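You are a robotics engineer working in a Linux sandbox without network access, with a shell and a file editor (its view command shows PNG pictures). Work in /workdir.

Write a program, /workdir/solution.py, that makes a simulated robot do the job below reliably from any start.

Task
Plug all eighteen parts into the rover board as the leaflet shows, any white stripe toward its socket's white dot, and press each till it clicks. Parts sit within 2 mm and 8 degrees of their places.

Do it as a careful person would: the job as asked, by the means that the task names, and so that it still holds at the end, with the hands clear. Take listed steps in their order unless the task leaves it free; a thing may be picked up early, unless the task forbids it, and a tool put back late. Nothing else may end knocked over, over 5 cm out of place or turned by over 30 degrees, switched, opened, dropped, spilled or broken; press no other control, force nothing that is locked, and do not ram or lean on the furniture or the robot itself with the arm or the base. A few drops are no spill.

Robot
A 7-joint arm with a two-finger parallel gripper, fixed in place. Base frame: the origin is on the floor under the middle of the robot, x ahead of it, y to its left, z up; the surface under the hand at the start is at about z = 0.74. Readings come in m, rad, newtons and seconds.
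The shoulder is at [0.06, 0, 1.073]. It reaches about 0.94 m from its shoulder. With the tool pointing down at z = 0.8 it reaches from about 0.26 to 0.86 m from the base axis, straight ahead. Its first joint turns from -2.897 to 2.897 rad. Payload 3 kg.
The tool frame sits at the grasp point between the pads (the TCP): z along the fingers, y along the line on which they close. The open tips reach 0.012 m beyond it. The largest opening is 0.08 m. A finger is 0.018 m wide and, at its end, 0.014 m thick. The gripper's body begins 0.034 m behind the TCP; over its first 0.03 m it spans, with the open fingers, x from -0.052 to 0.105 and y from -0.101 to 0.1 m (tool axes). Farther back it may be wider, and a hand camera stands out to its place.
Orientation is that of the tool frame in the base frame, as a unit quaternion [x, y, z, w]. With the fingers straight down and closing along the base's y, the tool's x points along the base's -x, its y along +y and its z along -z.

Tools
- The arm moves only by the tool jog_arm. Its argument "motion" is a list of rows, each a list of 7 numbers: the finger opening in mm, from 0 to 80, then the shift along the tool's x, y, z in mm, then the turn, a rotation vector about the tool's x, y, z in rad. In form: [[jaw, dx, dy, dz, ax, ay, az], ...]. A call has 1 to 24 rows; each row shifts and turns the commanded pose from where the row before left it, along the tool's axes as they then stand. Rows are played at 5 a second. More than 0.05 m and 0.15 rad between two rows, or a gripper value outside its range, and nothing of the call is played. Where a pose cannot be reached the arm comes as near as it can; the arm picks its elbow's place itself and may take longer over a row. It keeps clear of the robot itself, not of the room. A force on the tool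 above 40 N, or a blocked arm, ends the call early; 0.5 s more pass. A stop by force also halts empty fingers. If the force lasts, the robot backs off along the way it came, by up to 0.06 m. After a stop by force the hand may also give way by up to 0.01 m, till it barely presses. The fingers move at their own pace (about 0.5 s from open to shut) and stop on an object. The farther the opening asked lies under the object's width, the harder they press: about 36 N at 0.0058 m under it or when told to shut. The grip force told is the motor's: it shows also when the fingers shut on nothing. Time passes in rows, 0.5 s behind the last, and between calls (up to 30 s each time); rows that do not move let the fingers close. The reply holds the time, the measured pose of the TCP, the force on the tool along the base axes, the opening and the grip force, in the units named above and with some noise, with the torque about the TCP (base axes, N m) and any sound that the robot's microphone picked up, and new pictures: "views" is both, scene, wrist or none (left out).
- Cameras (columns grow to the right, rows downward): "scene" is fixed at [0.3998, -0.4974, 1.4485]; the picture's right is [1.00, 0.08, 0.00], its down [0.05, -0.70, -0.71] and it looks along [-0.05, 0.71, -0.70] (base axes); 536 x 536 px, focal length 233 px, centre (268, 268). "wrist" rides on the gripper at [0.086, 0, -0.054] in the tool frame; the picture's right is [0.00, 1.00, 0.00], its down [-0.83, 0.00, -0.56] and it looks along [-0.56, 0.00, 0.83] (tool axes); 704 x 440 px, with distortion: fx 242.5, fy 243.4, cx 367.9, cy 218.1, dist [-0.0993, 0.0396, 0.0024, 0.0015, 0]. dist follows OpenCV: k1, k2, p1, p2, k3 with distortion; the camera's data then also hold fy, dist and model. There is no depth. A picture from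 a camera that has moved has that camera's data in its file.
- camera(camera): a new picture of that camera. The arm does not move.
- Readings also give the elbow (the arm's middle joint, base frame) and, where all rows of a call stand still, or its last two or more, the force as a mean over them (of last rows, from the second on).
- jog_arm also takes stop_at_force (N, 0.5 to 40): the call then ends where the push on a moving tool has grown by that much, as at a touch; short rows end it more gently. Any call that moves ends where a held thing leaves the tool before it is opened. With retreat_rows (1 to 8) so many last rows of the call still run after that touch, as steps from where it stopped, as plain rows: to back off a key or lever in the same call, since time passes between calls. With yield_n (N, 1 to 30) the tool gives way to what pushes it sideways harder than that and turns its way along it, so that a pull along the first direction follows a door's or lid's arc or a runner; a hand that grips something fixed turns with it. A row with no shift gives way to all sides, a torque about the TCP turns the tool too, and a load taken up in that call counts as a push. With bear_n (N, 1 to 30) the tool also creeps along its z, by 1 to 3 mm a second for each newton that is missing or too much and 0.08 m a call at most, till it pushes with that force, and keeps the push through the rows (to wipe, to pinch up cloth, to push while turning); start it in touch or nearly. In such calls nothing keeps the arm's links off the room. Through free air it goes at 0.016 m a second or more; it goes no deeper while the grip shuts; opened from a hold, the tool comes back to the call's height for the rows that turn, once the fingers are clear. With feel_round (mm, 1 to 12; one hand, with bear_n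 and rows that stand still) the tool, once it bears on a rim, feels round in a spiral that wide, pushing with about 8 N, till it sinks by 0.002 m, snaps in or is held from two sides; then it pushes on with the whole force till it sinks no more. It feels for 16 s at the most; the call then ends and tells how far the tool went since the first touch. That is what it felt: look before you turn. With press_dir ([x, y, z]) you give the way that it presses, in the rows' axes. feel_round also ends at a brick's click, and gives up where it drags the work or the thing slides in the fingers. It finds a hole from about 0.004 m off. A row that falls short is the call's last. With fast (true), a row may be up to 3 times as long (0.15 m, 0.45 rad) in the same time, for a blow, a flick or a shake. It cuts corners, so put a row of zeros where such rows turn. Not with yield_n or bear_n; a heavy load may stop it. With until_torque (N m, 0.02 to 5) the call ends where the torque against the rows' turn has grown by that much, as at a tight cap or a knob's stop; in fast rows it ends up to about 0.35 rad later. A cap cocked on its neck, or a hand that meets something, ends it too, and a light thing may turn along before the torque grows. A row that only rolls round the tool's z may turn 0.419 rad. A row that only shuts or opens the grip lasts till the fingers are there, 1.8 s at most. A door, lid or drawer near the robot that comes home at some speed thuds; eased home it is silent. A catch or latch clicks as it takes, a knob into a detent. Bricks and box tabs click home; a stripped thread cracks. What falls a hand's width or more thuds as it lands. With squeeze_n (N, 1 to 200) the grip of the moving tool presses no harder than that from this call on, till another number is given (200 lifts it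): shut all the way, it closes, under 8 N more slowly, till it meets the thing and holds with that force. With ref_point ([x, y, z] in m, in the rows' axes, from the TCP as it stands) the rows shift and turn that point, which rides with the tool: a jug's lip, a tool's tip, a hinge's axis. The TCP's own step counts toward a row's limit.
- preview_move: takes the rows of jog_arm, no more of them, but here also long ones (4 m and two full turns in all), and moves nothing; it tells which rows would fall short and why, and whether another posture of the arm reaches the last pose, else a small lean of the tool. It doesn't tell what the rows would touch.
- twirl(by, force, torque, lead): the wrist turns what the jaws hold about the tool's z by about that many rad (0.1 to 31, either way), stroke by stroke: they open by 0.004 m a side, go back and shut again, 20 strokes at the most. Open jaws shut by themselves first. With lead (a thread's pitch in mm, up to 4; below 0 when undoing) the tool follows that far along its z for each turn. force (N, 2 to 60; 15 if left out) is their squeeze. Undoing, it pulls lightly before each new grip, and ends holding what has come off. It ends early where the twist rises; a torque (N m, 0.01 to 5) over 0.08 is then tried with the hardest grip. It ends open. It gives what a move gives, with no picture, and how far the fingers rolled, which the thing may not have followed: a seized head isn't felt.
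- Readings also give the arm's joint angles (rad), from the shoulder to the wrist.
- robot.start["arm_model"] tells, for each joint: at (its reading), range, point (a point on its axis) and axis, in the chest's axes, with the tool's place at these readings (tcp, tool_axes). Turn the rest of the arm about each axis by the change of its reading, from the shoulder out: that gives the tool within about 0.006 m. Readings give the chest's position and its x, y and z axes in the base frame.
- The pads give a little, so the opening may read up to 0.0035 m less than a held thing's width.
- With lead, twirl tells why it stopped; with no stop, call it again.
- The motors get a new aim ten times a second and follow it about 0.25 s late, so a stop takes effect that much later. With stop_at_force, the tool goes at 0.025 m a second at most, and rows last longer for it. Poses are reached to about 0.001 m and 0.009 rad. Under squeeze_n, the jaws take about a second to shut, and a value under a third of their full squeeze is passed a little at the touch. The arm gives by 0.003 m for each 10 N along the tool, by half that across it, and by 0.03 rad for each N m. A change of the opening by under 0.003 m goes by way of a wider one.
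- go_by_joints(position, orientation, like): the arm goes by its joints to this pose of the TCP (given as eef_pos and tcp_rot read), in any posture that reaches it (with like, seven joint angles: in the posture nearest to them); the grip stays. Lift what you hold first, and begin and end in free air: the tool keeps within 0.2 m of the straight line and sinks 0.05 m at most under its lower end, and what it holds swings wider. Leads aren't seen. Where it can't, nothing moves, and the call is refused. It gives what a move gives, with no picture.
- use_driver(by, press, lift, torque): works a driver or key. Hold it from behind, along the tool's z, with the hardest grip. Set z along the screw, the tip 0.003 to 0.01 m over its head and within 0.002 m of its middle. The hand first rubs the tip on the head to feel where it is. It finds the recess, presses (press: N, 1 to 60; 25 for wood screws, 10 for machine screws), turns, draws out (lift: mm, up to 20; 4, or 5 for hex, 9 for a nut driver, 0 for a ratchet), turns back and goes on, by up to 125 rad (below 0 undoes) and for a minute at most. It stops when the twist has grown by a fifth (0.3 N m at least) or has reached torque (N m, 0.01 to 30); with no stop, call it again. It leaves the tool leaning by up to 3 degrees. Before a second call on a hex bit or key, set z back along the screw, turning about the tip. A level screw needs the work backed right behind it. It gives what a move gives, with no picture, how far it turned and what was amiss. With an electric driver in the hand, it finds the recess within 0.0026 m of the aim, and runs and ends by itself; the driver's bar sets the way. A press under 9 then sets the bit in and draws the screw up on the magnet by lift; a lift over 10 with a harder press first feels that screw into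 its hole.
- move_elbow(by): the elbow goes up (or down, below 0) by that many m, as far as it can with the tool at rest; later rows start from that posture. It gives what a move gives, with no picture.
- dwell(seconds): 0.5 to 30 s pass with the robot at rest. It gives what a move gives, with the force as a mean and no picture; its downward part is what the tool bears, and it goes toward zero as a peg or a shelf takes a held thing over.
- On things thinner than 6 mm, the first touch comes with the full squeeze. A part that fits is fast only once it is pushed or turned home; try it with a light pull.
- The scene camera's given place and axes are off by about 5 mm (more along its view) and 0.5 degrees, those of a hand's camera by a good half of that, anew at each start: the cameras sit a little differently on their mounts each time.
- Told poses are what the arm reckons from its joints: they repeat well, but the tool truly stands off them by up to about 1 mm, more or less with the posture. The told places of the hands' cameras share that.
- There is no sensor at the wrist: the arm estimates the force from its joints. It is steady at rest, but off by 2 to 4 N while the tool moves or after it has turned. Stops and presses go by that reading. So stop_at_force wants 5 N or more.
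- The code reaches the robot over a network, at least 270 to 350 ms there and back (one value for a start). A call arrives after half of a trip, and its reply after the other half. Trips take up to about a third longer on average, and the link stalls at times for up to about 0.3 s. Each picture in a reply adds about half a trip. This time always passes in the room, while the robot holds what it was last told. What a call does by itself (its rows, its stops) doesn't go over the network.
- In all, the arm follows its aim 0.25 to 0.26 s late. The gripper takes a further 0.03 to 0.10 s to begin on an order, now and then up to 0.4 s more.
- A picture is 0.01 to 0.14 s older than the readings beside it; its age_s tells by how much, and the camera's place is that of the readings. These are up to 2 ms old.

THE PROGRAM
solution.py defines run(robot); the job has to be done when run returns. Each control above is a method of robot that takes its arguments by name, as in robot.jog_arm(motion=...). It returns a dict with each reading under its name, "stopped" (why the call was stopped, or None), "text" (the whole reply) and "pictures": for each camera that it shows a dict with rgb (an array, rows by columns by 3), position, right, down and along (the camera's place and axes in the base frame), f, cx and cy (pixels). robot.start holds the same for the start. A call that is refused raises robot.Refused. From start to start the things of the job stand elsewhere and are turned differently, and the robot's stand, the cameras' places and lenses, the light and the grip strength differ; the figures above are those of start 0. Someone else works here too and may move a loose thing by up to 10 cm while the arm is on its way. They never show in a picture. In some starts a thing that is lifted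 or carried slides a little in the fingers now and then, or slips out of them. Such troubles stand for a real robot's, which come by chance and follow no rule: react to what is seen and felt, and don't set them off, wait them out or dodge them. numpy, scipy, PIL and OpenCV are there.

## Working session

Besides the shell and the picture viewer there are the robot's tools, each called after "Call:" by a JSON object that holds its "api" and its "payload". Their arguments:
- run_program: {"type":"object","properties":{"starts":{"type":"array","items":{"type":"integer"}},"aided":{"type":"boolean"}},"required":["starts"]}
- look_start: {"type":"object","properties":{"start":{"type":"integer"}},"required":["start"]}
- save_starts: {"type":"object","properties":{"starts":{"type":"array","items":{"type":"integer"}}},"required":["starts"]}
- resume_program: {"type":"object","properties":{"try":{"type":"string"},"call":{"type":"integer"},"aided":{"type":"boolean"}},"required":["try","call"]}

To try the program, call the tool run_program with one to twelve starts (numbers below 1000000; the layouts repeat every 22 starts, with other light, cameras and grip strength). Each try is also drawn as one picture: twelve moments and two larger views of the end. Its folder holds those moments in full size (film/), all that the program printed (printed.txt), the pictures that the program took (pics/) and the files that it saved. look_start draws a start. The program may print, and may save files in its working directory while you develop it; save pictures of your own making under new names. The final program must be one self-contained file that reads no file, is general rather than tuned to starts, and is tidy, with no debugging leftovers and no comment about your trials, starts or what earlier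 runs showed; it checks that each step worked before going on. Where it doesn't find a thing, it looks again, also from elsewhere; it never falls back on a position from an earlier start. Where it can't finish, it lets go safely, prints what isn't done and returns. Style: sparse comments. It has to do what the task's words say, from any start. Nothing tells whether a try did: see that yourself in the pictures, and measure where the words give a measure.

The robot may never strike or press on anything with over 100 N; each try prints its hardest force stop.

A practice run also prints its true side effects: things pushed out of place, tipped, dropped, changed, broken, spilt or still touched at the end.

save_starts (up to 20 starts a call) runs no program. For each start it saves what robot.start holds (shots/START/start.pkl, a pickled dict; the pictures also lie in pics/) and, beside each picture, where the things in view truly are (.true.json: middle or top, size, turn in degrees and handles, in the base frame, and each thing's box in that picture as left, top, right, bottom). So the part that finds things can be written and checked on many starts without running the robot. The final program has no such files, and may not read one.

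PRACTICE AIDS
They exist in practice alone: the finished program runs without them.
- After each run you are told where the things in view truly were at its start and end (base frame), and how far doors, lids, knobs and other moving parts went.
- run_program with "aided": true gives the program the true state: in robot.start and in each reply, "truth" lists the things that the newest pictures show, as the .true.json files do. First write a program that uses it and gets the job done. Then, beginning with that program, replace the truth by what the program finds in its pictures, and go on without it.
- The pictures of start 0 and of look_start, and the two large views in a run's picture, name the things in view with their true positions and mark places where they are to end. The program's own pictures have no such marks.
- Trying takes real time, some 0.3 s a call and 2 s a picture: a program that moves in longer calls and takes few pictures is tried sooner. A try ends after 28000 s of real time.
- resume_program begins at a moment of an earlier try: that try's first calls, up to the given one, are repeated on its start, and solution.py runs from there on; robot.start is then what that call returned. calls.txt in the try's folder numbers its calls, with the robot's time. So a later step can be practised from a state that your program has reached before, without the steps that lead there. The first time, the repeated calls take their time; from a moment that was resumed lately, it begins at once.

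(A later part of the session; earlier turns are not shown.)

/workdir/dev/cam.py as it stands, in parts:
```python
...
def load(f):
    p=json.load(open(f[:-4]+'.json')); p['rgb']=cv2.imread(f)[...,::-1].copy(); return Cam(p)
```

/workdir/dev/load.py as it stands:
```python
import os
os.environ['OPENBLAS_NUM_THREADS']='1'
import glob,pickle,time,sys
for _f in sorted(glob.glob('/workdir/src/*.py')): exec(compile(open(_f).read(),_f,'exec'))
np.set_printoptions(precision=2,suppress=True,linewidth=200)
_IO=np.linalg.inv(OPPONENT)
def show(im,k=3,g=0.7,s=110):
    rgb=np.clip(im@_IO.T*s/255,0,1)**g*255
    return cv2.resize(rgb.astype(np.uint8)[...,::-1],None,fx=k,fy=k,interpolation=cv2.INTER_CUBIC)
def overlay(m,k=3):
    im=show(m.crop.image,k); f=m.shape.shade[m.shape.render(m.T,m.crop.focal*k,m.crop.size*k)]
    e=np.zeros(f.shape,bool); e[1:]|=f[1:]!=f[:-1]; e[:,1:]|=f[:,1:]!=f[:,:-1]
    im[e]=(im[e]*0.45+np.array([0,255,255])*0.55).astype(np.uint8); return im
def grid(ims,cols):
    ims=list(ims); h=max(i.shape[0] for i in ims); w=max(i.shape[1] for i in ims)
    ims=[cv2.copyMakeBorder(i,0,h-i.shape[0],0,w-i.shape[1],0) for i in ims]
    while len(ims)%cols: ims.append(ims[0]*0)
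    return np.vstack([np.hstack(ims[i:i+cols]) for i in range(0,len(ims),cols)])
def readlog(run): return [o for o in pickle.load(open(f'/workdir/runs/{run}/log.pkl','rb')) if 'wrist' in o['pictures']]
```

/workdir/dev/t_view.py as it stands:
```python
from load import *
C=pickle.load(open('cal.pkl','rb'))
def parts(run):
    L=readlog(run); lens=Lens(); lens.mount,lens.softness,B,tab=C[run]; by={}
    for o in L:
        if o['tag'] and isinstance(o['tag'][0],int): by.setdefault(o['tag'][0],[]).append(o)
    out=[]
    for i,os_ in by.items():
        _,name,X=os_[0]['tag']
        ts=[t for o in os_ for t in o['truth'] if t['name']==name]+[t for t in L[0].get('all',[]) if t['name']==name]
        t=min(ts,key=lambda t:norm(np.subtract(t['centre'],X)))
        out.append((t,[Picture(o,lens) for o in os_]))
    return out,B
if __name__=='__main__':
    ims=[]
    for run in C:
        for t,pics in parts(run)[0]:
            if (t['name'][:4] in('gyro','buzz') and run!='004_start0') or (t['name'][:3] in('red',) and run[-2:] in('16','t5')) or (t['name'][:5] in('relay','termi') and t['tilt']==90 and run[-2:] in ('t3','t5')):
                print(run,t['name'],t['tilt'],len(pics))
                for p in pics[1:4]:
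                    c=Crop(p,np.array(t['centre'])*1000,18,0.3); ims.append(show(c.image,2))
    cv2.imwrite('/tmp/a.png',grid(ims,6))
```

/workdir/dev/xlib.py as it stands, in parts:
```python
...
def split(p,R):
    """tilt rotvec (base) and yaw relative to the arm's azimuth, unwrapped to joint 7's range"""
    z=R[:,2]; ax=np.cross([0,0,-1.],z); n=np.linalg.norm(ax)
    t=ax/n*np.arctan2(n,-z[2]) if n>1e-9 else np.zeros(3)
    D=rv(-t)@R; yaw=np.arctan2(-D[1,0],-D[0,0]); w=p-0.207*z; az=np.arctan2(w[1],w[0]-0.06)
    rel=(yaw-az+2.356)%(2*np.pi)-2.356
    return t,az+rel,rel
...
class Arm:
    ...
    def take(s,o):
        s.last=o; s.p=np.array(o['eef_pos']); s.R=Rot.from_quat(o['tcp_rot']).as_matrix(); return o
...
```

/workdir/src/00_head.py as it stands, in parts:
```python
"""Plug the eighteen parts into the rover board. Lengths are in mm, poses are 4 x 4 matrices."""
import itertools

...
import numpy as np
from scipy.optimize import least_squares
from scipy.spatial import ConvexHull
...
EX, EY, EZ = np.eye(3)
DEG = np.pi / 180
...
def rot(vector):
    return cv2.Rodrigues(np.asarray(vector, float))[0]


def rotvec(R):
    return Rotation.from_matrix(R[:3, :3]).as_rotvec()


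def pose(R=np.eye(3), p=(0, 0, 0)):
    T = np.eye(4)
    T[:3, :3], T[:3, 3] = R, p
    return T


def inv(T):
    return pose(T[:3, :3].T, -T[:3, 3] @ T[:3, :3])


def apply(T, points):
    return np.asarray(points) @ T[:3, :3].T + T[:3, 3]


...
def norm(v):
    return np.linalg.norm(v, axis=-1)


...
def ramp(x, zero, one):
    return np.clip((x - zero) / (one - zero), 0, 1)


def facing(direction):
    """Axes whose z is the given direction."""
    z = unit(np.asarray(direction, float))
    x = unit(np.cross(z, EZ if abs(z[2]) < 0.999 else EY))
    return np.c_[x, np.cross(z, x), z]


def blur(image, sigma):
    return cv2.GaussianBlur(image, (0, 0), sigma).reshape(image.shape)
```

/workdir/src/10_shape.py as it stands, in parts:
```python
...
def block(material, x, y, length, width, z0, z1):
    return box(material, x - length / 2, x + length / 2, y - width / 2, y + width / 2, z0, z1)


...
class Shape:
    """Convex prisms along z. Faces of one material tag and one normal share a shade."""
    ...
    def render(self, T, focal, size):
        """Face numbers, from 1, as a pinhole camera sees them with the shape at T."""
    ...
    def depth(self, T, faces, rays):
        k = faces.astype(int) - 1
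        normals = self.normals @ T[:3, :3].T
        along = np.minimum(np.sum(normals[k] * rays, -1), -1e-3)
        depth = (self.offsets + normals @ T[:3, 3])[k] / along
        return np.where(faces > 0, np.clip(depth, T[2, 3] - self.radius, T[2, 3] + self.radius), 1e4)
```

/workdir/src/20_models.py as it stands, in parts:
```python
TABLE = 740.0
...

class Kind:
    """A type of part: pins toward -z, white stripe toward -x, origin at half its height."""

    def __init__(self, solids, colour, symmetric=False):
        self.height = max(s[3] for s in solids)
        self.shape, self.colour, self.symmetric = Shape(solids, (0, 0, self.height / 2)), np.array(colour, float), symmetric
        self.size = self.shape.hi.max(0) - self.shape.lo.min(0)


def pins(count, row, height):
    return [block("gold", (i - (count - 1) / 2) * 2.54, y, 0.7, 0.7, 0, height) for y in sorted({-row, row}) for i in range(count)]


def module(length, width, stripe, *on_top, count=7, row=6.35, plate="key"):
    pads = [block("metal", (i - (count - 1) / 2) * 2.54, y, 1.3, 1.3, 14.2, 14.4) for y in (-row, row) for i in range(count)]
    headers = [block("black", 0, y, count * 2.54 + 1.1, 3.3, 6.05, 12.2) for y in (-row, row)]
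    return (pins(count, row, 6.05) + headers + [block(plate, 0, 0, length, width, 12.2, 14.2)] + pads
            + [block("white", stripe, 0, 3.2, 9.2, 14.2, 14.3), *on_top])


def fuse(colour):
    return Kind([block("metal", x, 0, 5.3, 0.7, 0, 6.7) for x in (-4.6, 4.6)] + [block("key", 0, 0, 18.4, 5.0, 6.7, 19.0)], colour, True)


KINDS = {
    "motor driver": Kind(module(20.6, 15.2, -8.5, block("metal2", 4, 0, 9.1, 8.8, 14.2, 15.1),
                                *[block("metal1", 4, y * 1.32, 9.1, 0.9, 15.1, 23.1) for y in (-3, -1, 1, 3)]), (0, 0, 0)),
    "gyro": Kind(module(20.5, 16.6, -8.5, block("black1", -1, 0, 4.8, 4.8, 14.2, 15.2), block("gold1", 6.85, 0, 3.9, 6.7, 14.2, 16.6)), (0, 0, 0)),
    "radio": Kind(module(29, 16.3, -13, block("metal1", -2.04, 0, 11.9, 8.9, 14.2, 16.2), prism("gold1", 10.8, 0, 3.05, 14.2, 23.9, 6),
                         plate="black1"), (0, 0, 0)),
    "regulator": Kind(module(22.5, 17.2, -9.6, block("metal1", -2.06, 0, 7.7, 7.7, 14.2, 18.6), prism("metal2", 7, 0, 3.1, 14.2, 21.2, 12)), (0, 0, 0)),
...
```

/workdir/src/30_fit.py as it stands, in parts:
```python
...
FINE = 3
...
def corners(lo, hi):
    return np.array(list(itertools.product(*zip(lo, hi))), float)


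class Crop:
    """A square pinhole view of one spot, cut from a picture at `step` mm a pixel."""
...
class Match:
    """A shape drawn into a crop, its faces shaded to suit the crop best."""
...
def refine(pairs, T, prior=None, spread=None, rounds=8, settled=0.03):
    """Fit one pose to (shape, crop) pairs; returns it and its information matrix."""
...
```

View /tmp/a.png

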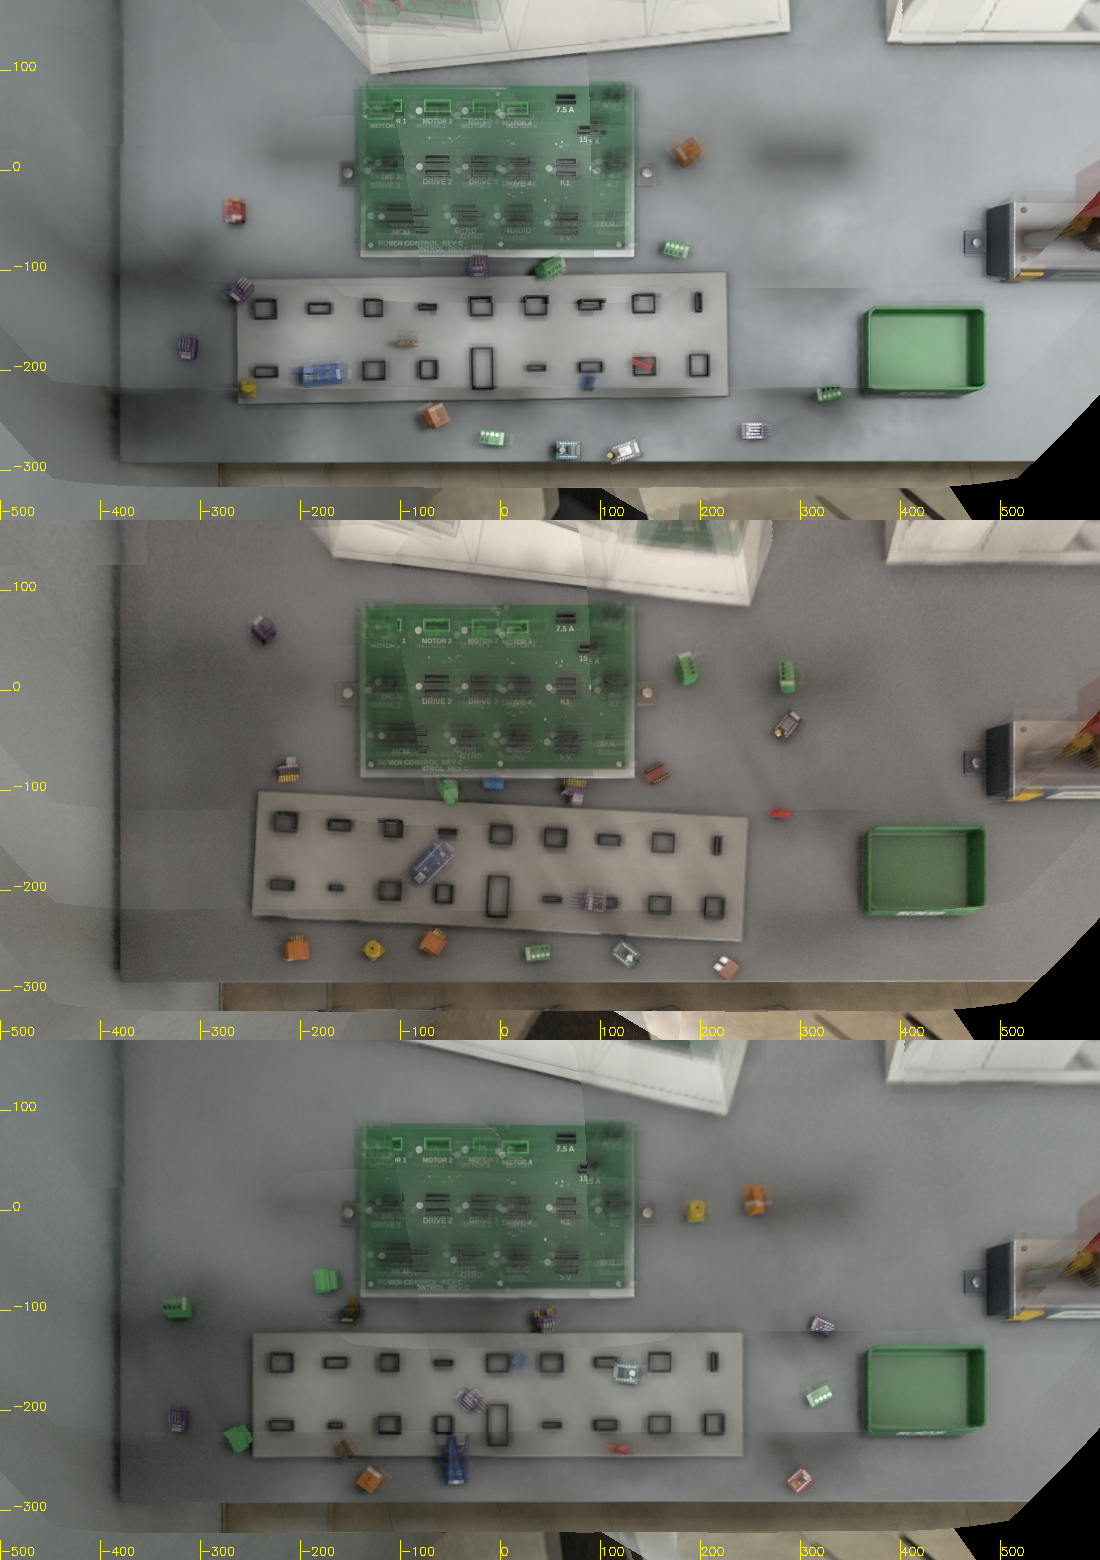

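```bash
cd /workdir/dev; cat > t_show.py <<'E'
from t_view import *
R=pickle.load(open('ref.pkl','rb'))
def allparts(runs=None):
    out=[]
    for run in C:
        if runs and run not in runs: continue
        ps,B=parts(run); rs=[r for r in R if r['run']==run]
        for (t,pics),r in zip(ps,rs):
            lens=pics[0].lens; lens.softness=.85; lens.gain=(C[run][3].mean()/C[run][3]).astype(np.float32)
            out.append(dict(r,pics=pics,B=B))
    return out
if __name__=='__main__':
    ims=[]
    for r in allparts(sys.argv[1:]):
        ps=r['pics']
        for p in [ps[0],ps[len(ps)//2],ps[-1]]:
            c=Crop(p,r['T'][:3,3],28,0.4); ims.append(show(c.image,1))
        print(r['kind'],len(ps),r['t']['tilt'],end='; ')
    cv2.imwrite('/tmp/a.png',grid(ims,9))
E
python3 t_show.py 006_start3 006_start5
```

```text
motor driver 3 0; motor driver 6 90; relay 6 90; buzzer 6 0; controller 5 0; relay 5 90; terminal plug 5 51; blue fuse 5 0; terminal plug 5 0; motor driver 5 90; motor driver 5 0; regulator 6 0; gyro 5 169; terminal plug 6 0; brown fuse 5 90; red fuse 6 0; radio 5 0; terminal plug 5 0; motor driver 3 0; terminal plug 2 0; terminal plug 6 101; terminal plug 6 90; brown fuse 5 0; radio 5 63; relay 5 0; controller 5 19; motor driver 5 0; blue fuse 5 0; motor driver 5 83; red fuse 6 0; regulator 5 0; buzzer 6 0; relay 5 0; gyro 6 0; terminal plug 5 0; motor driver 5 0; 
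```

View /tmp/a.png

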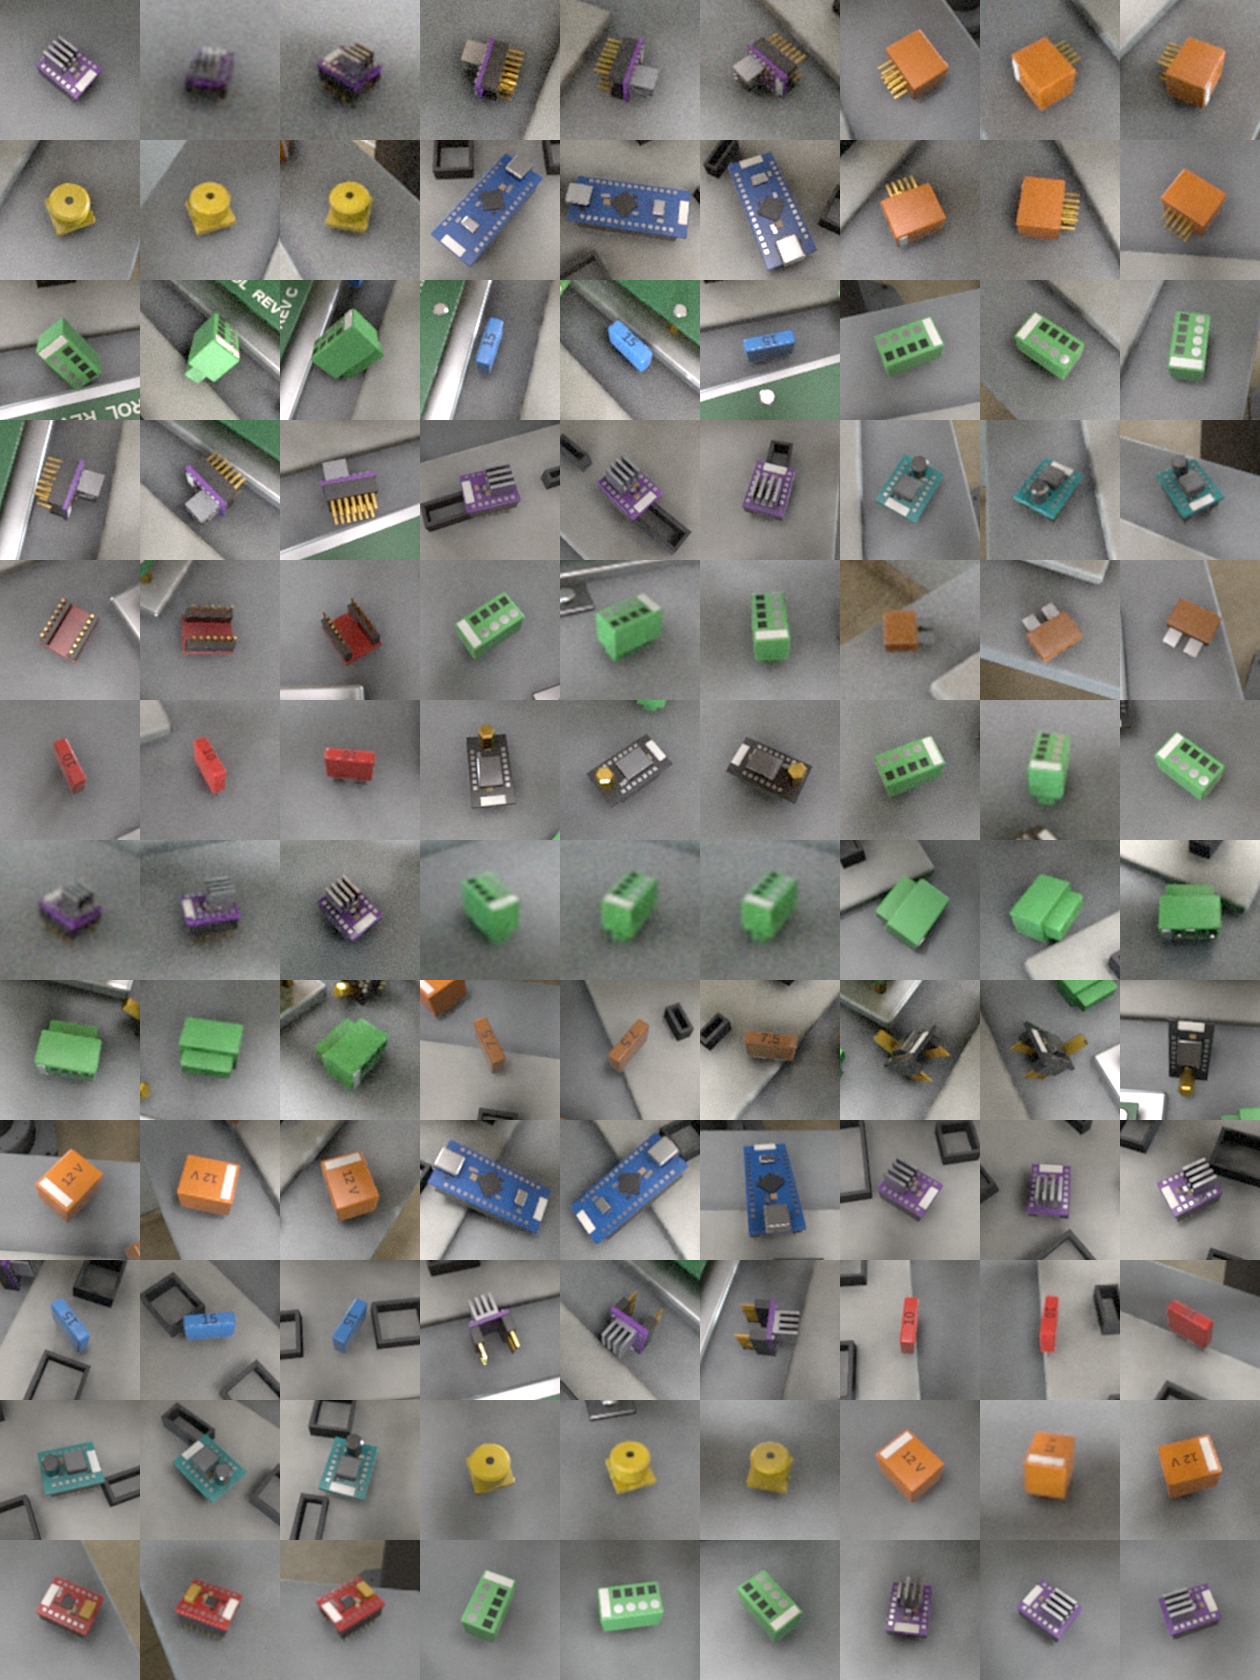

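```bash
cd /workdir
python3 - <<'E'
s=open('src/20_models.py').read()
a=s.index('class Kind:'); b=s.index('def pins(')
s=s[:a]+'''class Kind:
    """A type of part: pins toward -z, white stripe toward -x, origin at half its height."""

    def __init__(self, solids, colour, striped=True):
        self.height = max(s[3] for s in solids)
        self.shape, self.colour, self.striped = Shape(solids, (0, 0, self.height / 2)), colour, striped
        self.size = self.shape.hi.max(0) - self.shape.lo.min(0)


'''+s[b:]
s=s.replace('colour, True)','colour, False)')
s=s.replace('def pins(','''# colours: lightness against the surroundings, its spread, saturation, hue in degrees
PLAIN = {"black": (-0.9, 0.35, 0, 0), "metal": (-0.1, 0.6, 0, 0), "white": (0.65, 0.3, 0, 0), "gold": (-0.25, 0.55, 0.3, 68)}


def pins(''',1)
cols={'motor driver':'(-0.3, 0.45, 0.2, -45)','gyro':'(-0.25, 0.45, 0.42, 34)','radio':'PLAIN["black"]','regulator':'(-0.3, 0.45, 0.22, -153)','controller':'(-0.3, 0.45, 0.28, -107)','relay':'(-0.05, 0.45, 0.48, 53)','terminal plug':'(-0.05, 0.4, 0.27, 149)','brown fuse':'(-0.29, 0.45, 0.36, 53)','red fuse':'(-0.19, 0.45, 0.53, 32)','blue fuse':'(-0.09, 0.45, 0.37, -115)','buzzer':'(0.1, 0.45, 0.45, 76)'}
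for k,c in cols.items():
    i=s.index('"%s": '%k,s.index('KINDS = {')); j=s.index('(0, 0, 0)',i); s=s[:j]+c+s[j+9:]
s=s.replace('76), True)','76), False)').replace('plate="black1"','plate="key"')
s=s.replace(''', count=7, row=6.35, plate="key"):''',''', count=7, row=6.35):''').replace('block(plate, 0','block("key", 0').replace(''',
                         plate="key")''',')')
open('src/20_models.py','w').write(s)
E
cat > src/35_recognise.py <<'E'
# ---------------------------------------------------------------- telling what lies where

MATERIALS = ["none", "key", *PLAIN]
HALF_TURNS = [pose(rot(np.pi * axis)) for axis in (EZ, EX, EY)]


def sphere(count):
    z = (2 * np.arange(count) + 1) / count - 1
    a = np.arange(count) * np.pi * (3 - np.sqrt(5))
    return np.c_[np.sqrt(1 - z * z) * np.cos(a), np.sqrt(1 - z * z) * np.sin(a), z]


DIRECTIONS = sphere(400).astype(np.float32)


def tones(image):
    return np.concatenate([np.log(image[..., :1] + 0.05), image[..., 1:] / (image[..., :1] + 0.1)], -1)


def likeness(tone, colour):
    light, spread, saturation, hue = colour
    c, s = np.cos(hue * DEG), np.sin(hue * DEG)
    along, across = c * tone[..., 1] + s * tone[..., 2] - saturation, c * tone[..., 2] - s * tone[..., 1]
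    d = ((tone[..., 0] - light) / spread) ** 2 + (along / (0.06 + 0.22 * saturation)) ** 2 + (across / (0.05 + 0.05 * saturation)) ** 2
    return np.exp(-d / 2).astype(np.float32)


@functools.cache
def face_materials(shape):
    return np.array([MATERIALS.index(m) for m in shape.material])[shape.shade]


@functools.cache
def aspects(shape, count=96, distance=130.0, step=0.5):
    """Seen from each direction: sample points of the surface, their materials and the area that each stands for."""
    size = int(2.3 * shape.radius / step)
    v, u = np.mgrid[:size, :size]
    rays = np.dstack([u - (size - 1) / 2, v - (size - 1) / 2, np.full(u.shape, distance / step)]) * step / distance
    dither, table = (0.7548777 * u + 0.5698403 * v) % 1, []
    for direction in DIRECTIONS:
        T = inv(pose(facing(-direction), distance * direction))
        faces = shape.render(T, distance / step, size)
        at = tuple(np.argwhere(faces)[np.resize(np.argsort(dither[faces > 0]), count)].T)
        points = apply(inv(T), rays[at] * shape.depth(T, faces[at], rays[at])[:, None])
        table.append((points.T.astype(np.float32), face_materials(shape)[faces[at]], np.count_nonzero(faces) * step ** 2 / count))
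    return [np.array(column) for column in zip(*table)]


class Evidence:
    """For each pixel round a spot: how much better each material explains it than the surroundings do."""

    def __init__(self, picture, spot):
        self.crop = crop = Crop(picture, spot, 42, 0.7)
        self.tone = tones(crop.image)
        self.off = norm(crop.rays[..., :2]) * crop.focal * crop.step
        ring = ramp(self.off, 20, 32) * crop.valid
        cells = np.clip((self.tone - (-2.5, -0.9, -0.9)) / (0.1, 0.03, 0.03), 0, 59)
        counts = np.bincount(np.round(cells).astype(int).reshape(-1, 3) @ (3600, 60, 1), ring.ravel(), 60 ** 3).reshape(60, 60, 60)
        near = ndimage.gaussian_filter(counts / (ring.sum() + 1), (1.6, 1.1, 1.1)) * 30
        self.ground = np.minimum(ndimage.map_coordinates(near, cells.transpose(2, 0, 1), order=1) / 0.15, 1).astype(np.float32)
        self.plain, self.cache = [self.odds(colour) for colour in PLAIN.values()], {}

    def odds(self, colour):
        return np.log((likeness(self.tone, colour) + 0.06) / (self.ground + 0.06)) * self.crop.valid

    def maps(self, kind, smooth):
        if (kind, smooth) not in self.cache:
            stack = np.dstack([0 * self.ground, self.odds(kind.colour), *self.plain])
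            self.cache[kind, smooth] = blur(stack, smooth / self.crop.step)
        return self.cache[kind, smooth]

    def amount(self, kind):
        """The area near the spot that has the kind's colour."""
        return np.sum((self.maps(kind, 0.5)[..., 1] > 1) & (self.off < 24)) * self.crop.step ** 2

    def pixels(self, P):
        size = self.crop.size
        return [np.clip(P[:, k] / P[:, 2] * np.float32(self.crop.focal) + np.float32(size / 2), 0, size - 1).astype(np.int32) for k in (1, 0)]

    def rough_scores(self, kind, R, p, smooth):
        points, materials, area = aspects(kind.shape)
        R, p = (self.crop.inverse[:3, :3] @ R).astype(np.float32), apply(self.crop.inverse, p).astype(np.float32)
        k = np.argmin((p[:, None] @ R)[:, 0] @ DIRECTIONS.T, 1)
        v, u = self.pixels(R @ points[k] + p[..., None])
        return self.maps(kind, smooth).take((v * self.crop.size + u) * len(MATERIALS) + materials[k]).sum(1) * area[k]

    def score(self, kind, T):
        crop = self.crop
        materials = face_materials(kind.shape)[kind.shape.render(crop.inverse @ T, crop.focal * FINE, crop.size * FINE)]
        at = materials > 0
        return self.maps(kind, 0.1).take(crop.cell[at] * len(MATERIALS) + materials[at]).sum() * (crop.step / FINE) ** 2


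def search_poses(kind, views, spot, reach, keep=3):
    """The best distinct poses of a kind near a spot, by a random search that narrows."""
    rng = np.random.default_rng(0)
    places = spot + corners(*[np.zeros(3)] * 2)[:1] + rng.uniform(-1, 1, (1500, 3)) * (reach, reach, min(reach, 12))
    mass = sum(blur(np.maximum(v.maps(kind, 0.5)[..., 1], 0), 5 / v.crop.step)[tuple(v.pixels(apply(v.crop.inverse, places)))] ** 0.5 for v in views)
    centre = places[np.argsort(-mass)[:15]].mean(0)
    R = np.concatenate([Rotation.from_quat(rng.normal(size=(1200, 4))).as_matrix(),
                        Rotation.from_rotvec(np.outer(np.arange(200) * 1.8 * DEG, EZ)).as_matrix()])
    p = centre + rng.normal(size=(len(R), 3)) * 1.5

    def scores(R, p, smooth):
        sunk = TABLE + np.abs(R[:, 2]) @ kind.size * 0.3 - p[:, 2]
        return sum(v.rough_scores(kind, R, p, smooth) for v in views) / len(views) - 50 * np.maximum(sunk, 0)

    for rounds, smooth, shift, turn, survivors in ((6, 1.6, 2.0, 0.12, 250), (16, 1.0, 1.2, 0.1, 60), (40, 0.5, 0.6, 0.05, keep)):
        best = scores(R, p, smooth)
        for _ in range(rounds):
            size = rng.uniform(0.2, 1.5, (2, len(R), 1)) * rng.normal(size=(2, len(R), 3))
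            R2, p2 = Rotation.from_rotvec(size[0] * turn).as_matrix() @ R, p + size[1] * shift
            new = scores(R2, p2, smooth)
            better = new > best
            R[better], p[better], best[better] = R2[better], p2[better], new[better]
        chosen, left = [], np.argsort(-best)
        while len(left) and len(chosen) < survivors:
            chosen.append(left[0])
            left = left[np.sum(R[left] * R[left[0]], (1, 2)) < 1 + 2 * np.cos(0.45 if survivors == keep else 0.2)]
        R, p, best = R[chosen], p[chosen], best[chosen]
    return [(score, pose(*Rp)) for score, *Rp in zip(best, R, p)]


def misfit(shape, T, crops):
    return np.mean([np.log1p(Match(shape, T, c).misfit)[c.valid].sum() * c.step ** 2 for c in crops])


def polish(kind, pictures, T, steps=(0.7, 0.4), spread=(3, 3, 3, 0.3, 0.3, 0.3)):
    prior = T
    for step in steps:
        T, _ = refine([(kind.shape, Crop(q, T[:3, 3], kind.shape.radius + 5, step)) for q in pictures], T, prior, spread, 8, step / 8)
    return T


def recognise(pictures, spot, kinds, reach=12.0, exact=True):
    """The kind and pose that explain the pictures round a spot best: (score, kind, pose), or None."""
    views = [Evidence(q, spot) for q in pictures]
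    amounts = [np.mean([v.amount(kind) for v in views]) for kind in kinds]
    found = [(score, kind, T) for kind, amount in zip(kinds, amounts) if amount > max(8, 0.15 * max(amounts))
             for score, T in search_poses(kind, views, spot, reach)]
    found.sort(key=lambda f: -f[0])
    if not found or found[0][0] <= 0 or not exact:
        return found[0] if found else None
    found = [f for f in found if f[0] > 0.75 * found[0][0]][:4]
    crops = [Crop(q, found[0][2][:3, 3], max(f[1].shape.radius for f in found) + 7, 0.5) for q in pictures]

    def judged(kind, T):
        T = polish(kind, pictures, T, (0.6,))
        score = np.mean([v.score(kind, T) for v in views])
        return score - MISFIT * misfit(kind.shape, T, crops), score, kind, T

    found = [judged(kind, T) for _, kind, T in found]
    _, _, kind, T = max(found, key=lambda f: f[0])
    found += [judged(kind, T @ turn) for turn in HALF_TURNS[not kind.striped:1]]
    _, score, kind, T = max(found, key=lambda f: f[0])
    return score, kind, polish(kind, pictures, T, (0.38,))


MISFIT = 1.0
E
sed -i 's/^import itertools/import functools\nimport itertools/; s/^from scipy.optimize/from scipy import ndimage\nfrom scipy.optimize/' src/00_head.py
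cat > dev/t_rec.py <<'E'
from t_show import *
NAME={v:k for k,v in KINDS.items()}
def err(kind,T,T0):
    sym=[np.eye(4),HALF_TURNS[0]]
    if NAME[kind]=='buzzer': sym+=[pose(rot(EZ*np.pi/2)),pose(rot(-EZ*np.pi/2))]
    e=[np.degrees(norm(rotvec(inv(T0)@T@s))) for s in sym]
    return norm(T[:3,3]-T0[:3,3]),min(e),int(np.argmin(e))
def work(run):
    rng=np.random.default_rng(SEED); out=[]
    for i,r in enumerate(allparts([run])):
        ps=r['pics']; j=rng.integers(max(1,len(ps)-2)); ps=ps[j:j+3]; t=time.time()
        f=recognise(ps,r['T'][:3,3]+rng.uniform(-6,6,3),list(KINDS.values())); t=time.time()-t
        if f is None: print(run,i,r['kind'],'NONE'); continue
        d,a,s=err(f[1],f[2],r['T']); bad=NAME[f[1]]!=r['kind'] or d>1.5 or a>6 or (s and f[1].striped)
        out.append((r['kind'],f[0],t,d,a,bad))
        if bad:
            print(run,i,r['kind'],r['t']['tilt'],len(ps),'->',NAME[f[1]],'score %.0f d %.1f a %.0f sym %d'%(f[0],d,a,s),flush=True)
            cv2.imwrite(f'/tmp/bad_{run}_{i}.png',np.hstack([cv2.resize(overlay(Match(k.shape,T,Crop(q,r['T'][:3,3],26,.4)),2),(200,200)) for k,T in ((f[1],f[2]),(KINDS[r['kind']],r['T'])) for q in (ps*3)[:3]]))
    return out
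if __name__=='__main__':
    import multiprocessing as mp
    SEED=int(sys.argv[1]); os.system('rm -f /tmp/bad_*')
    O=sum(mp.Pool(2).map(work,sys.argv[2:] or list(C),1),[])
    for k in KINDS:
        v=np.array([o[1:] for o in O if o[0]==k],float); print(k,len(v),'score',np.quantile(v[:,0],[0,.5,1]).round(),'t',v[:,1].mean().round(1),'d,a',np.median(v[:,2:4],0),'bad',v[:,4].sum())
    b=sorted(glob.glob('/tmp/bad_*'))
    if b: cv2.imwrite('/tmp/a.png',np.vstack([cv2.imread(f) for f in b[:9]]))
E
cd dev; time python3 t_rec.py 0 006_start3 006_start5
```

```text
006_start5 1 terminal plug 0 2 -> terminal plug score 799 d 5.0 a 176 sym 0
006_start5 3 terminal plug 90 3 -> terminal plug score 1148 d 0.2 a 1 sym 1
006_start5 5 radio 63 3 -> radio score 250 d 3.7 a 56 sym 1
006_start3 6 terminal plug 51 3 -> terminal plug score 659 d 1.5 a 165 sym 1
006_start3 7 blue fuse 0 3 -> blue fuse score 352 d 2.6 a 24 sym 0
006_start3 8 terminal plug 0 3 -> terminal plug score 623 d 3.2 a 164 sym 1
006_start3 10 motor driver 0 3 -> motor driver score 327 d 0.4 a 6 sym 0
006_start3 17 terminal plug 0 3 -> terminal plug score 872 d 5.6 a 179 sym 1
motor driver 8 score [280. 351. 439.] t 1.9 d,a [0.25 0.82] bad 1.0
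gyro 2 score [444. 590. 737.] t 1.5 d,a [0.27 0.53] bad 0.0
radio 2 score [250. 353. 455.] t 1.4 d,a [ 1.92 28.44] bad 1.0
regulator 2 score [518. 519. 520.] t 1.4 d,a [0.24 0.43] bad 0.0
controller 2 score [ 992. 1042. 1092.] t 3.1 d,a [0.21 0.62] bad 0.0
relay 4 score [ 998. 1122. 1197.] t 1.4 d,a [0.1  0.43] bad 0.0
terminal plug 8 score [ 623.  835. 1150.] t 1.3 d,a [ 0.85 82.85] bad 5.0
brown fuse 2 score [388. 529. 670.] t 1.6 d,a [0.22 0.8 ] bad 0.0
red fuse 2 score [421. 461. 502.] t 1.0 d,a [0.25 0.91] bad 0.0
blue fuse 2 score [352. 399. 446.] t 1.2 d,a [ 1.52 12.58] bad 1.0
buzzer 2 score [695. 768. 840.] t 0.7 d,a [0.1  1.31] bad 0.0
real	0m34.182s
user	0m52.579s
sys	0m7.541s
```

View /tmp/a.png

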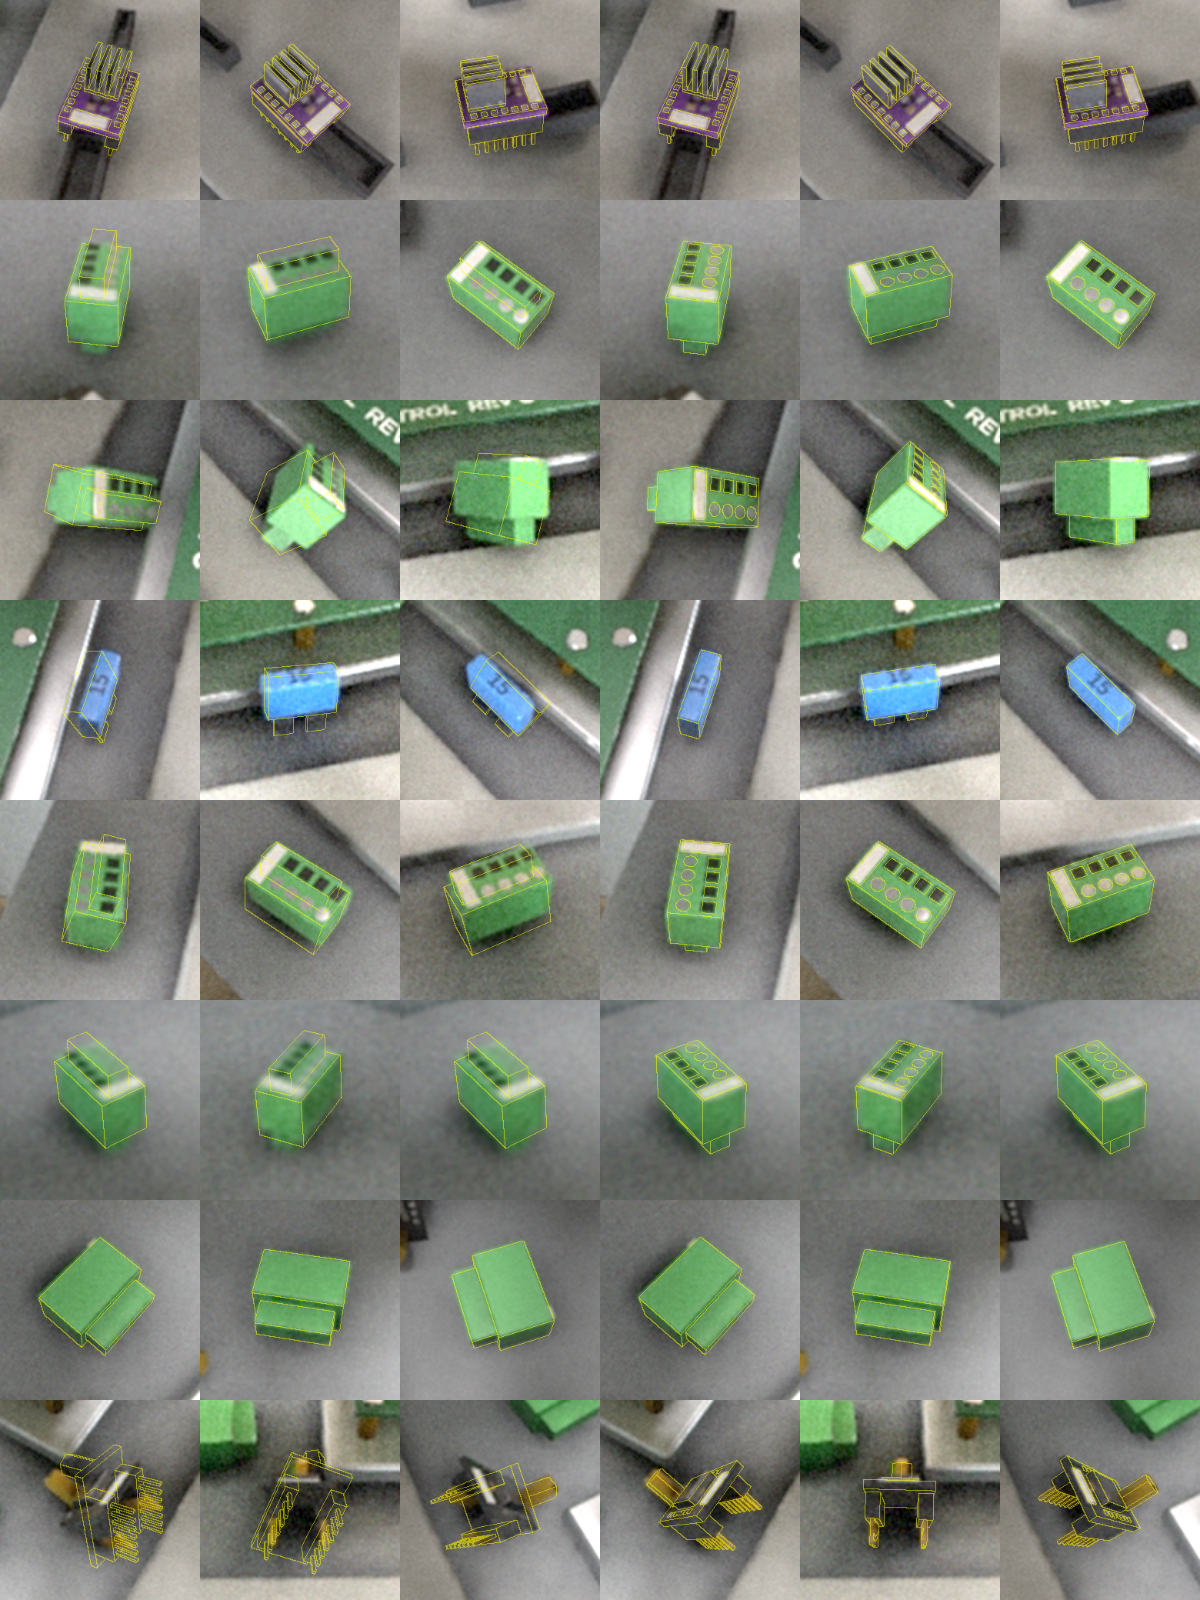

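```bash
cd /workdir; python3 - <<'E'
s=open('src/35_recognise.py').read()
s=s.replace('''def likeness(tone, colour):
    light, spread, saturation, hue = colour
    c, s = np.cos(hue * DEG), np.sin(hue * DEG)
    along, across = c * tone[..., 1] + s * tone[..., 2] - saturation, c * tone[..., 2] - s * tone[..., 1]''','''def likeness(tone, colour, purity=1.0):
    light, spread, saturation, hue = colour
    c, s = np.cos(hue * DEG), np.sin(hue * DEG)
    along, across = c * tone[..., 1] + s * tone[..., 2] - purity * saturation, c * tone[..., 2] - s * tone[..., 1]''')
s=s.replace('''        self.plain, self.cache = [self.odds(colour) for colour in PLAIN.values()], {}

    def odds(self, colour):
        return np.log((likeness(self.tone, colour) + 0.06) / (self.ground + 0.06)) * self.crop.valid
''','''        self.cache = {}
''')
s=s.replace('''            stack = np.dstack([0 * self.ground, self.odds(kind.colour), *self.plain])
            self.cache[kind, smooth] = blur(stack, smooth / self.crop.step)''','''            # small details take on some of the body's colour
            like = [likeness(self.tone, kind.colour)] + [np.maximum(likeness(self.tone, c), likeness(self.tone, c[:2] + kind.colour[2:], 0.4))
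                                                         for c in PLAIN.values()]
            odds = np.log((np.dstack([self.ground, *like]) + 0.06) / (self.ground[..., None] + 0.06)) * self.crop.valid[..., None]
            self.cache[kind, smooth] = blur(odds, smooth / self.crop.step)''')
s=s.replace('keep=3','keep=8')
a=s.index('    found = [f for f in found if f[0] > 0.75')
s=s[:a]+'''    found = [f for f in found if f[0] > 0.6 * found[0][0]][:10]
    crops = [Crop(q, found[0][2][:3, 3], max(f[1].shape.radius for f in found) + 7, 0.6) for q in pictures]

    def judged(kind, T):
        T, _ = refine([(kind.shape, c) for c in crops], T, T, (3, 3, 3, 0.3, 0.3, 0.3), 7, 0.1)
        score = np.mean([v.score(kind, T) for v in views]); m = misfit(kind.shape, T, crops)
        DEBUG.append((kind, T, score, m))
        return score - MISFIT * m, score, kind, T

    found = [judged(kind, T) for _, kind, T in found]
    _, _, kind, T = max(found, key=lambda f: f[0])
    found += [judged(kind, T @ turn) for turn in HALF_TURNS[not kind.striped:1]]
    _, score, kind, T = max(found, key=lambda f: f[0])
    if REF: judged(*REF)
    return score, kind, polish(kind, pictures, T, (0.38,))


MISFIT = 3.0
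DEBUG, REF = [], []
'''
open('src/35_recognise.py','w').write(s)
s=open('dev/t_rec.py').read()
s=s.replace("t=time.time()\n","t=time.time(); DEBUG.clear(); REF[:]=KINDS[r['kind']],r['T']\n")
s=s.replace("out.append((r['kind'],f[0],t,d,a,bad))","out.append((r['kind'],f[0],t,d,a,bad)); pickle.dump([(run,i,r['kind'],r['t']['tilt'],NAME[k],*err(k,T,DEBUG[-1][1]),sc,m) for k,T,sc,m in DEBUG],open(f'/tmp/dbg_{SEED}_{run}_{i}.pkl','wb'))")
open('dev/t_rec.py','w').write(s)
E
cd dev; rm -f /tmp/dbg_*; time python3 t_rec.py 0
cat > t_rank.py <<'E'
import glob,pickle,numpy as np
D=[pickle.load(open(f,'rb')) for f in sorted(glob.glob('/tmp/dbg_*'))]
ok=lambda h:h[2]==h[4] and h[5]<1.5 and h[6]<8 and (h[7]==0 or h[3]>30 or 'fuse' in h[2] or h[2]=='buzzer')
print(len(D),'no true hyp:',[d[0][:4] for d in D if not any(ok(h) for h in d[:-1])])
for w in (0,1,2,3,5,8,15,1000):
    m=[(max(h[8]-w*h[9] for h in d if ok(h))-max([h[8]-w*h[9] for h in d if not ok(h)]+[-1e9]))/(1+w/2) for d in D]
    print(w,np.sort(m)[:12].round())
E
python3 t_rank.py
```

```text
006_start16 2 motor driver 0 3 -> motor driver score 391 d 0.5 a 10 sym 0
006_start16 4 controller 9 3 -> controller score 933 d 0.8 a 12 sym 0
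004_start0 4 motor driver 90 3 -> motor driver score 421 d 0.4 a 8 sym 0
004_start0 6 motor driver 0 3 -> motor driver score 246 d 0.5 a 13 sym 0
004_start0 12 brown fuse 0 1 -> brown fuse score 260 d 6.9 a 167 sym 0
006_start14 0 motor driver 0 2 -> motor driver score 366 d 2.0 a 8 sym 0
006_start17 6 motor driver 90 3 -> terminal plug score 703 d 35.5 a 3 sym 1
006_start17 7 buzzer 180 3 -> buzzer score 623 d 2.5 a 117 sym 1
006_start14 10 regulator 0 3 -> radio score 70 d 25.1 a 135 sym 0
006_start14 13 motor driver 0 3 -> motor driver score 529 d 0.3 a 11 sym 0
006_start3 0 motor driver 0 3 -> motor driver score 401 d 1.6 a 7 sym 0
006_start5 2 terminal plug 101 3 -> terminal plug score 1150 d 0.2 a 1 sym 1
006_start5 5 radio 63 3 -> radio score 270 d 9.7 a 131 sym 0
006_start3 10 motor driver 0 3 -> motor driver score 406 d 0.4 a 6 sym 0
006_start13 0 terminal plug 0 1 -> terminal plug score 663 d 12.0 a 179 sym 0
006_start13 8 radio 0 3 -> radio score 86 d 7.9 a 41 sym 0
motor driver 28 score [246. 424. 703.] t 2.1 d,a [0.29 1.87] bad 8.0
gyro 6 score [582. 672. 871.] t 2.6 d,a [0.16 0.72] bad 0.0
radio 7 score [ 86. 270. 633.] t 2.3 d,a [0.52 0.72] bad 2.0
regulator 7 score [ 70. 588. 717.] t 1.9 d,a [0.26 0.48] bad 1.0
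controller 7 score [ 933. 1206. 1567.] t 3.7 d,a [0.15 0.65] bad 1.0
relay 14 score [ 965. 1069. 1361.] t 2.1 d,a [0.18 0.46] bad 0.0
terminal plug 27 score [ 572.  836. 1455.] t 1.5 d,a [0.21 0.5 ] bad 2.0
brown fuse 7 score [260. 392. 712.] t 1.8 d,a [0.27 0.92] bad 1.0
red fuse 7 score [333. 418. 509.] t 1.5 d,a [0.23 0.92] bad 0.0
blue fuse 5 score [368. 430. 607.] t 1.5 d,a [0.32 0.71] bad 0.0
buzzer 7 score [577. 690. 850.] t 1.3 d,a [0.15 0.84] bad 1.0
122 no true hyp: [('004_start0', 12, 'brown fuse', 0), ('004_start0', 4, 'motor driver', 90), ('004_start0', 6, 'motor driver', 0), ('006_start13', 0, 'terminal plug', 0), ('006_start13', 13, 'motor driver', 0), ('006_start13', 8, 'radio', 0), ('006_start14', 0, 'motor driver', 0), ('006_start14', 10, 'regulator', 0), ('006_start14', 13, 'motor driver', 0), ('006_start16', 2, 'motor driver', 0), ('006_start16', 4, 'controller', 9), ('006_start17', 7, 'buzzer', 180), ('006_start3', 0, 'motor driver', 0), ('006_start3', 10, 'motor driver', 0), ('006_start5', 5, 'radio', 63)]
0 [-627. -328. -190. -167.  -36.  -30.  -19.  -17.   -5.   -4.   -4.    0.]
1 [-343. -172. -131.  -85.    4.   10.   31.   38.   39.   42.   42.   43.]
2 [-212. -163. -113.  -99.    1.   24.   46.   51.   55.   56.   60.   61.]
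3 [-158. -133. -109. -102.   -1.   33.   54.   58.   60.   66.   70.   72.]
5 [-152. -121.  -89.  -43.   -4.   42.   64.   66.   67.   78.   82.   84.]
8 [-148. -130.  -79.   -5.   24.   50.   70.   71.   73.   87.   91.   93.]
15 [-144. -138.  -70.   -7.   57.   74.   78.   79.   89.   95.  100.  101.]
1000 [-150. -137.  -57.   -9.   66.   80.   81.   88.  107.  112.  112.  114.]
real	2m23.278s
user	3m57.339s
sys	0m8.835s
```

```bash
cd /workdir/dev; python3 -c "
import cv2,numpy as np
cv2.imwrite('/tmp/a.png',np.vstack([cv2.imread(f'/tmp/bad_{n}.png') for n in '006_start16_4 004_start0_6 006_start17_6 006_start17_7 006_start14_10 006_start5_5 006_start13_8 006_start14_0'.split()]))"
```

```text
(no output)
```

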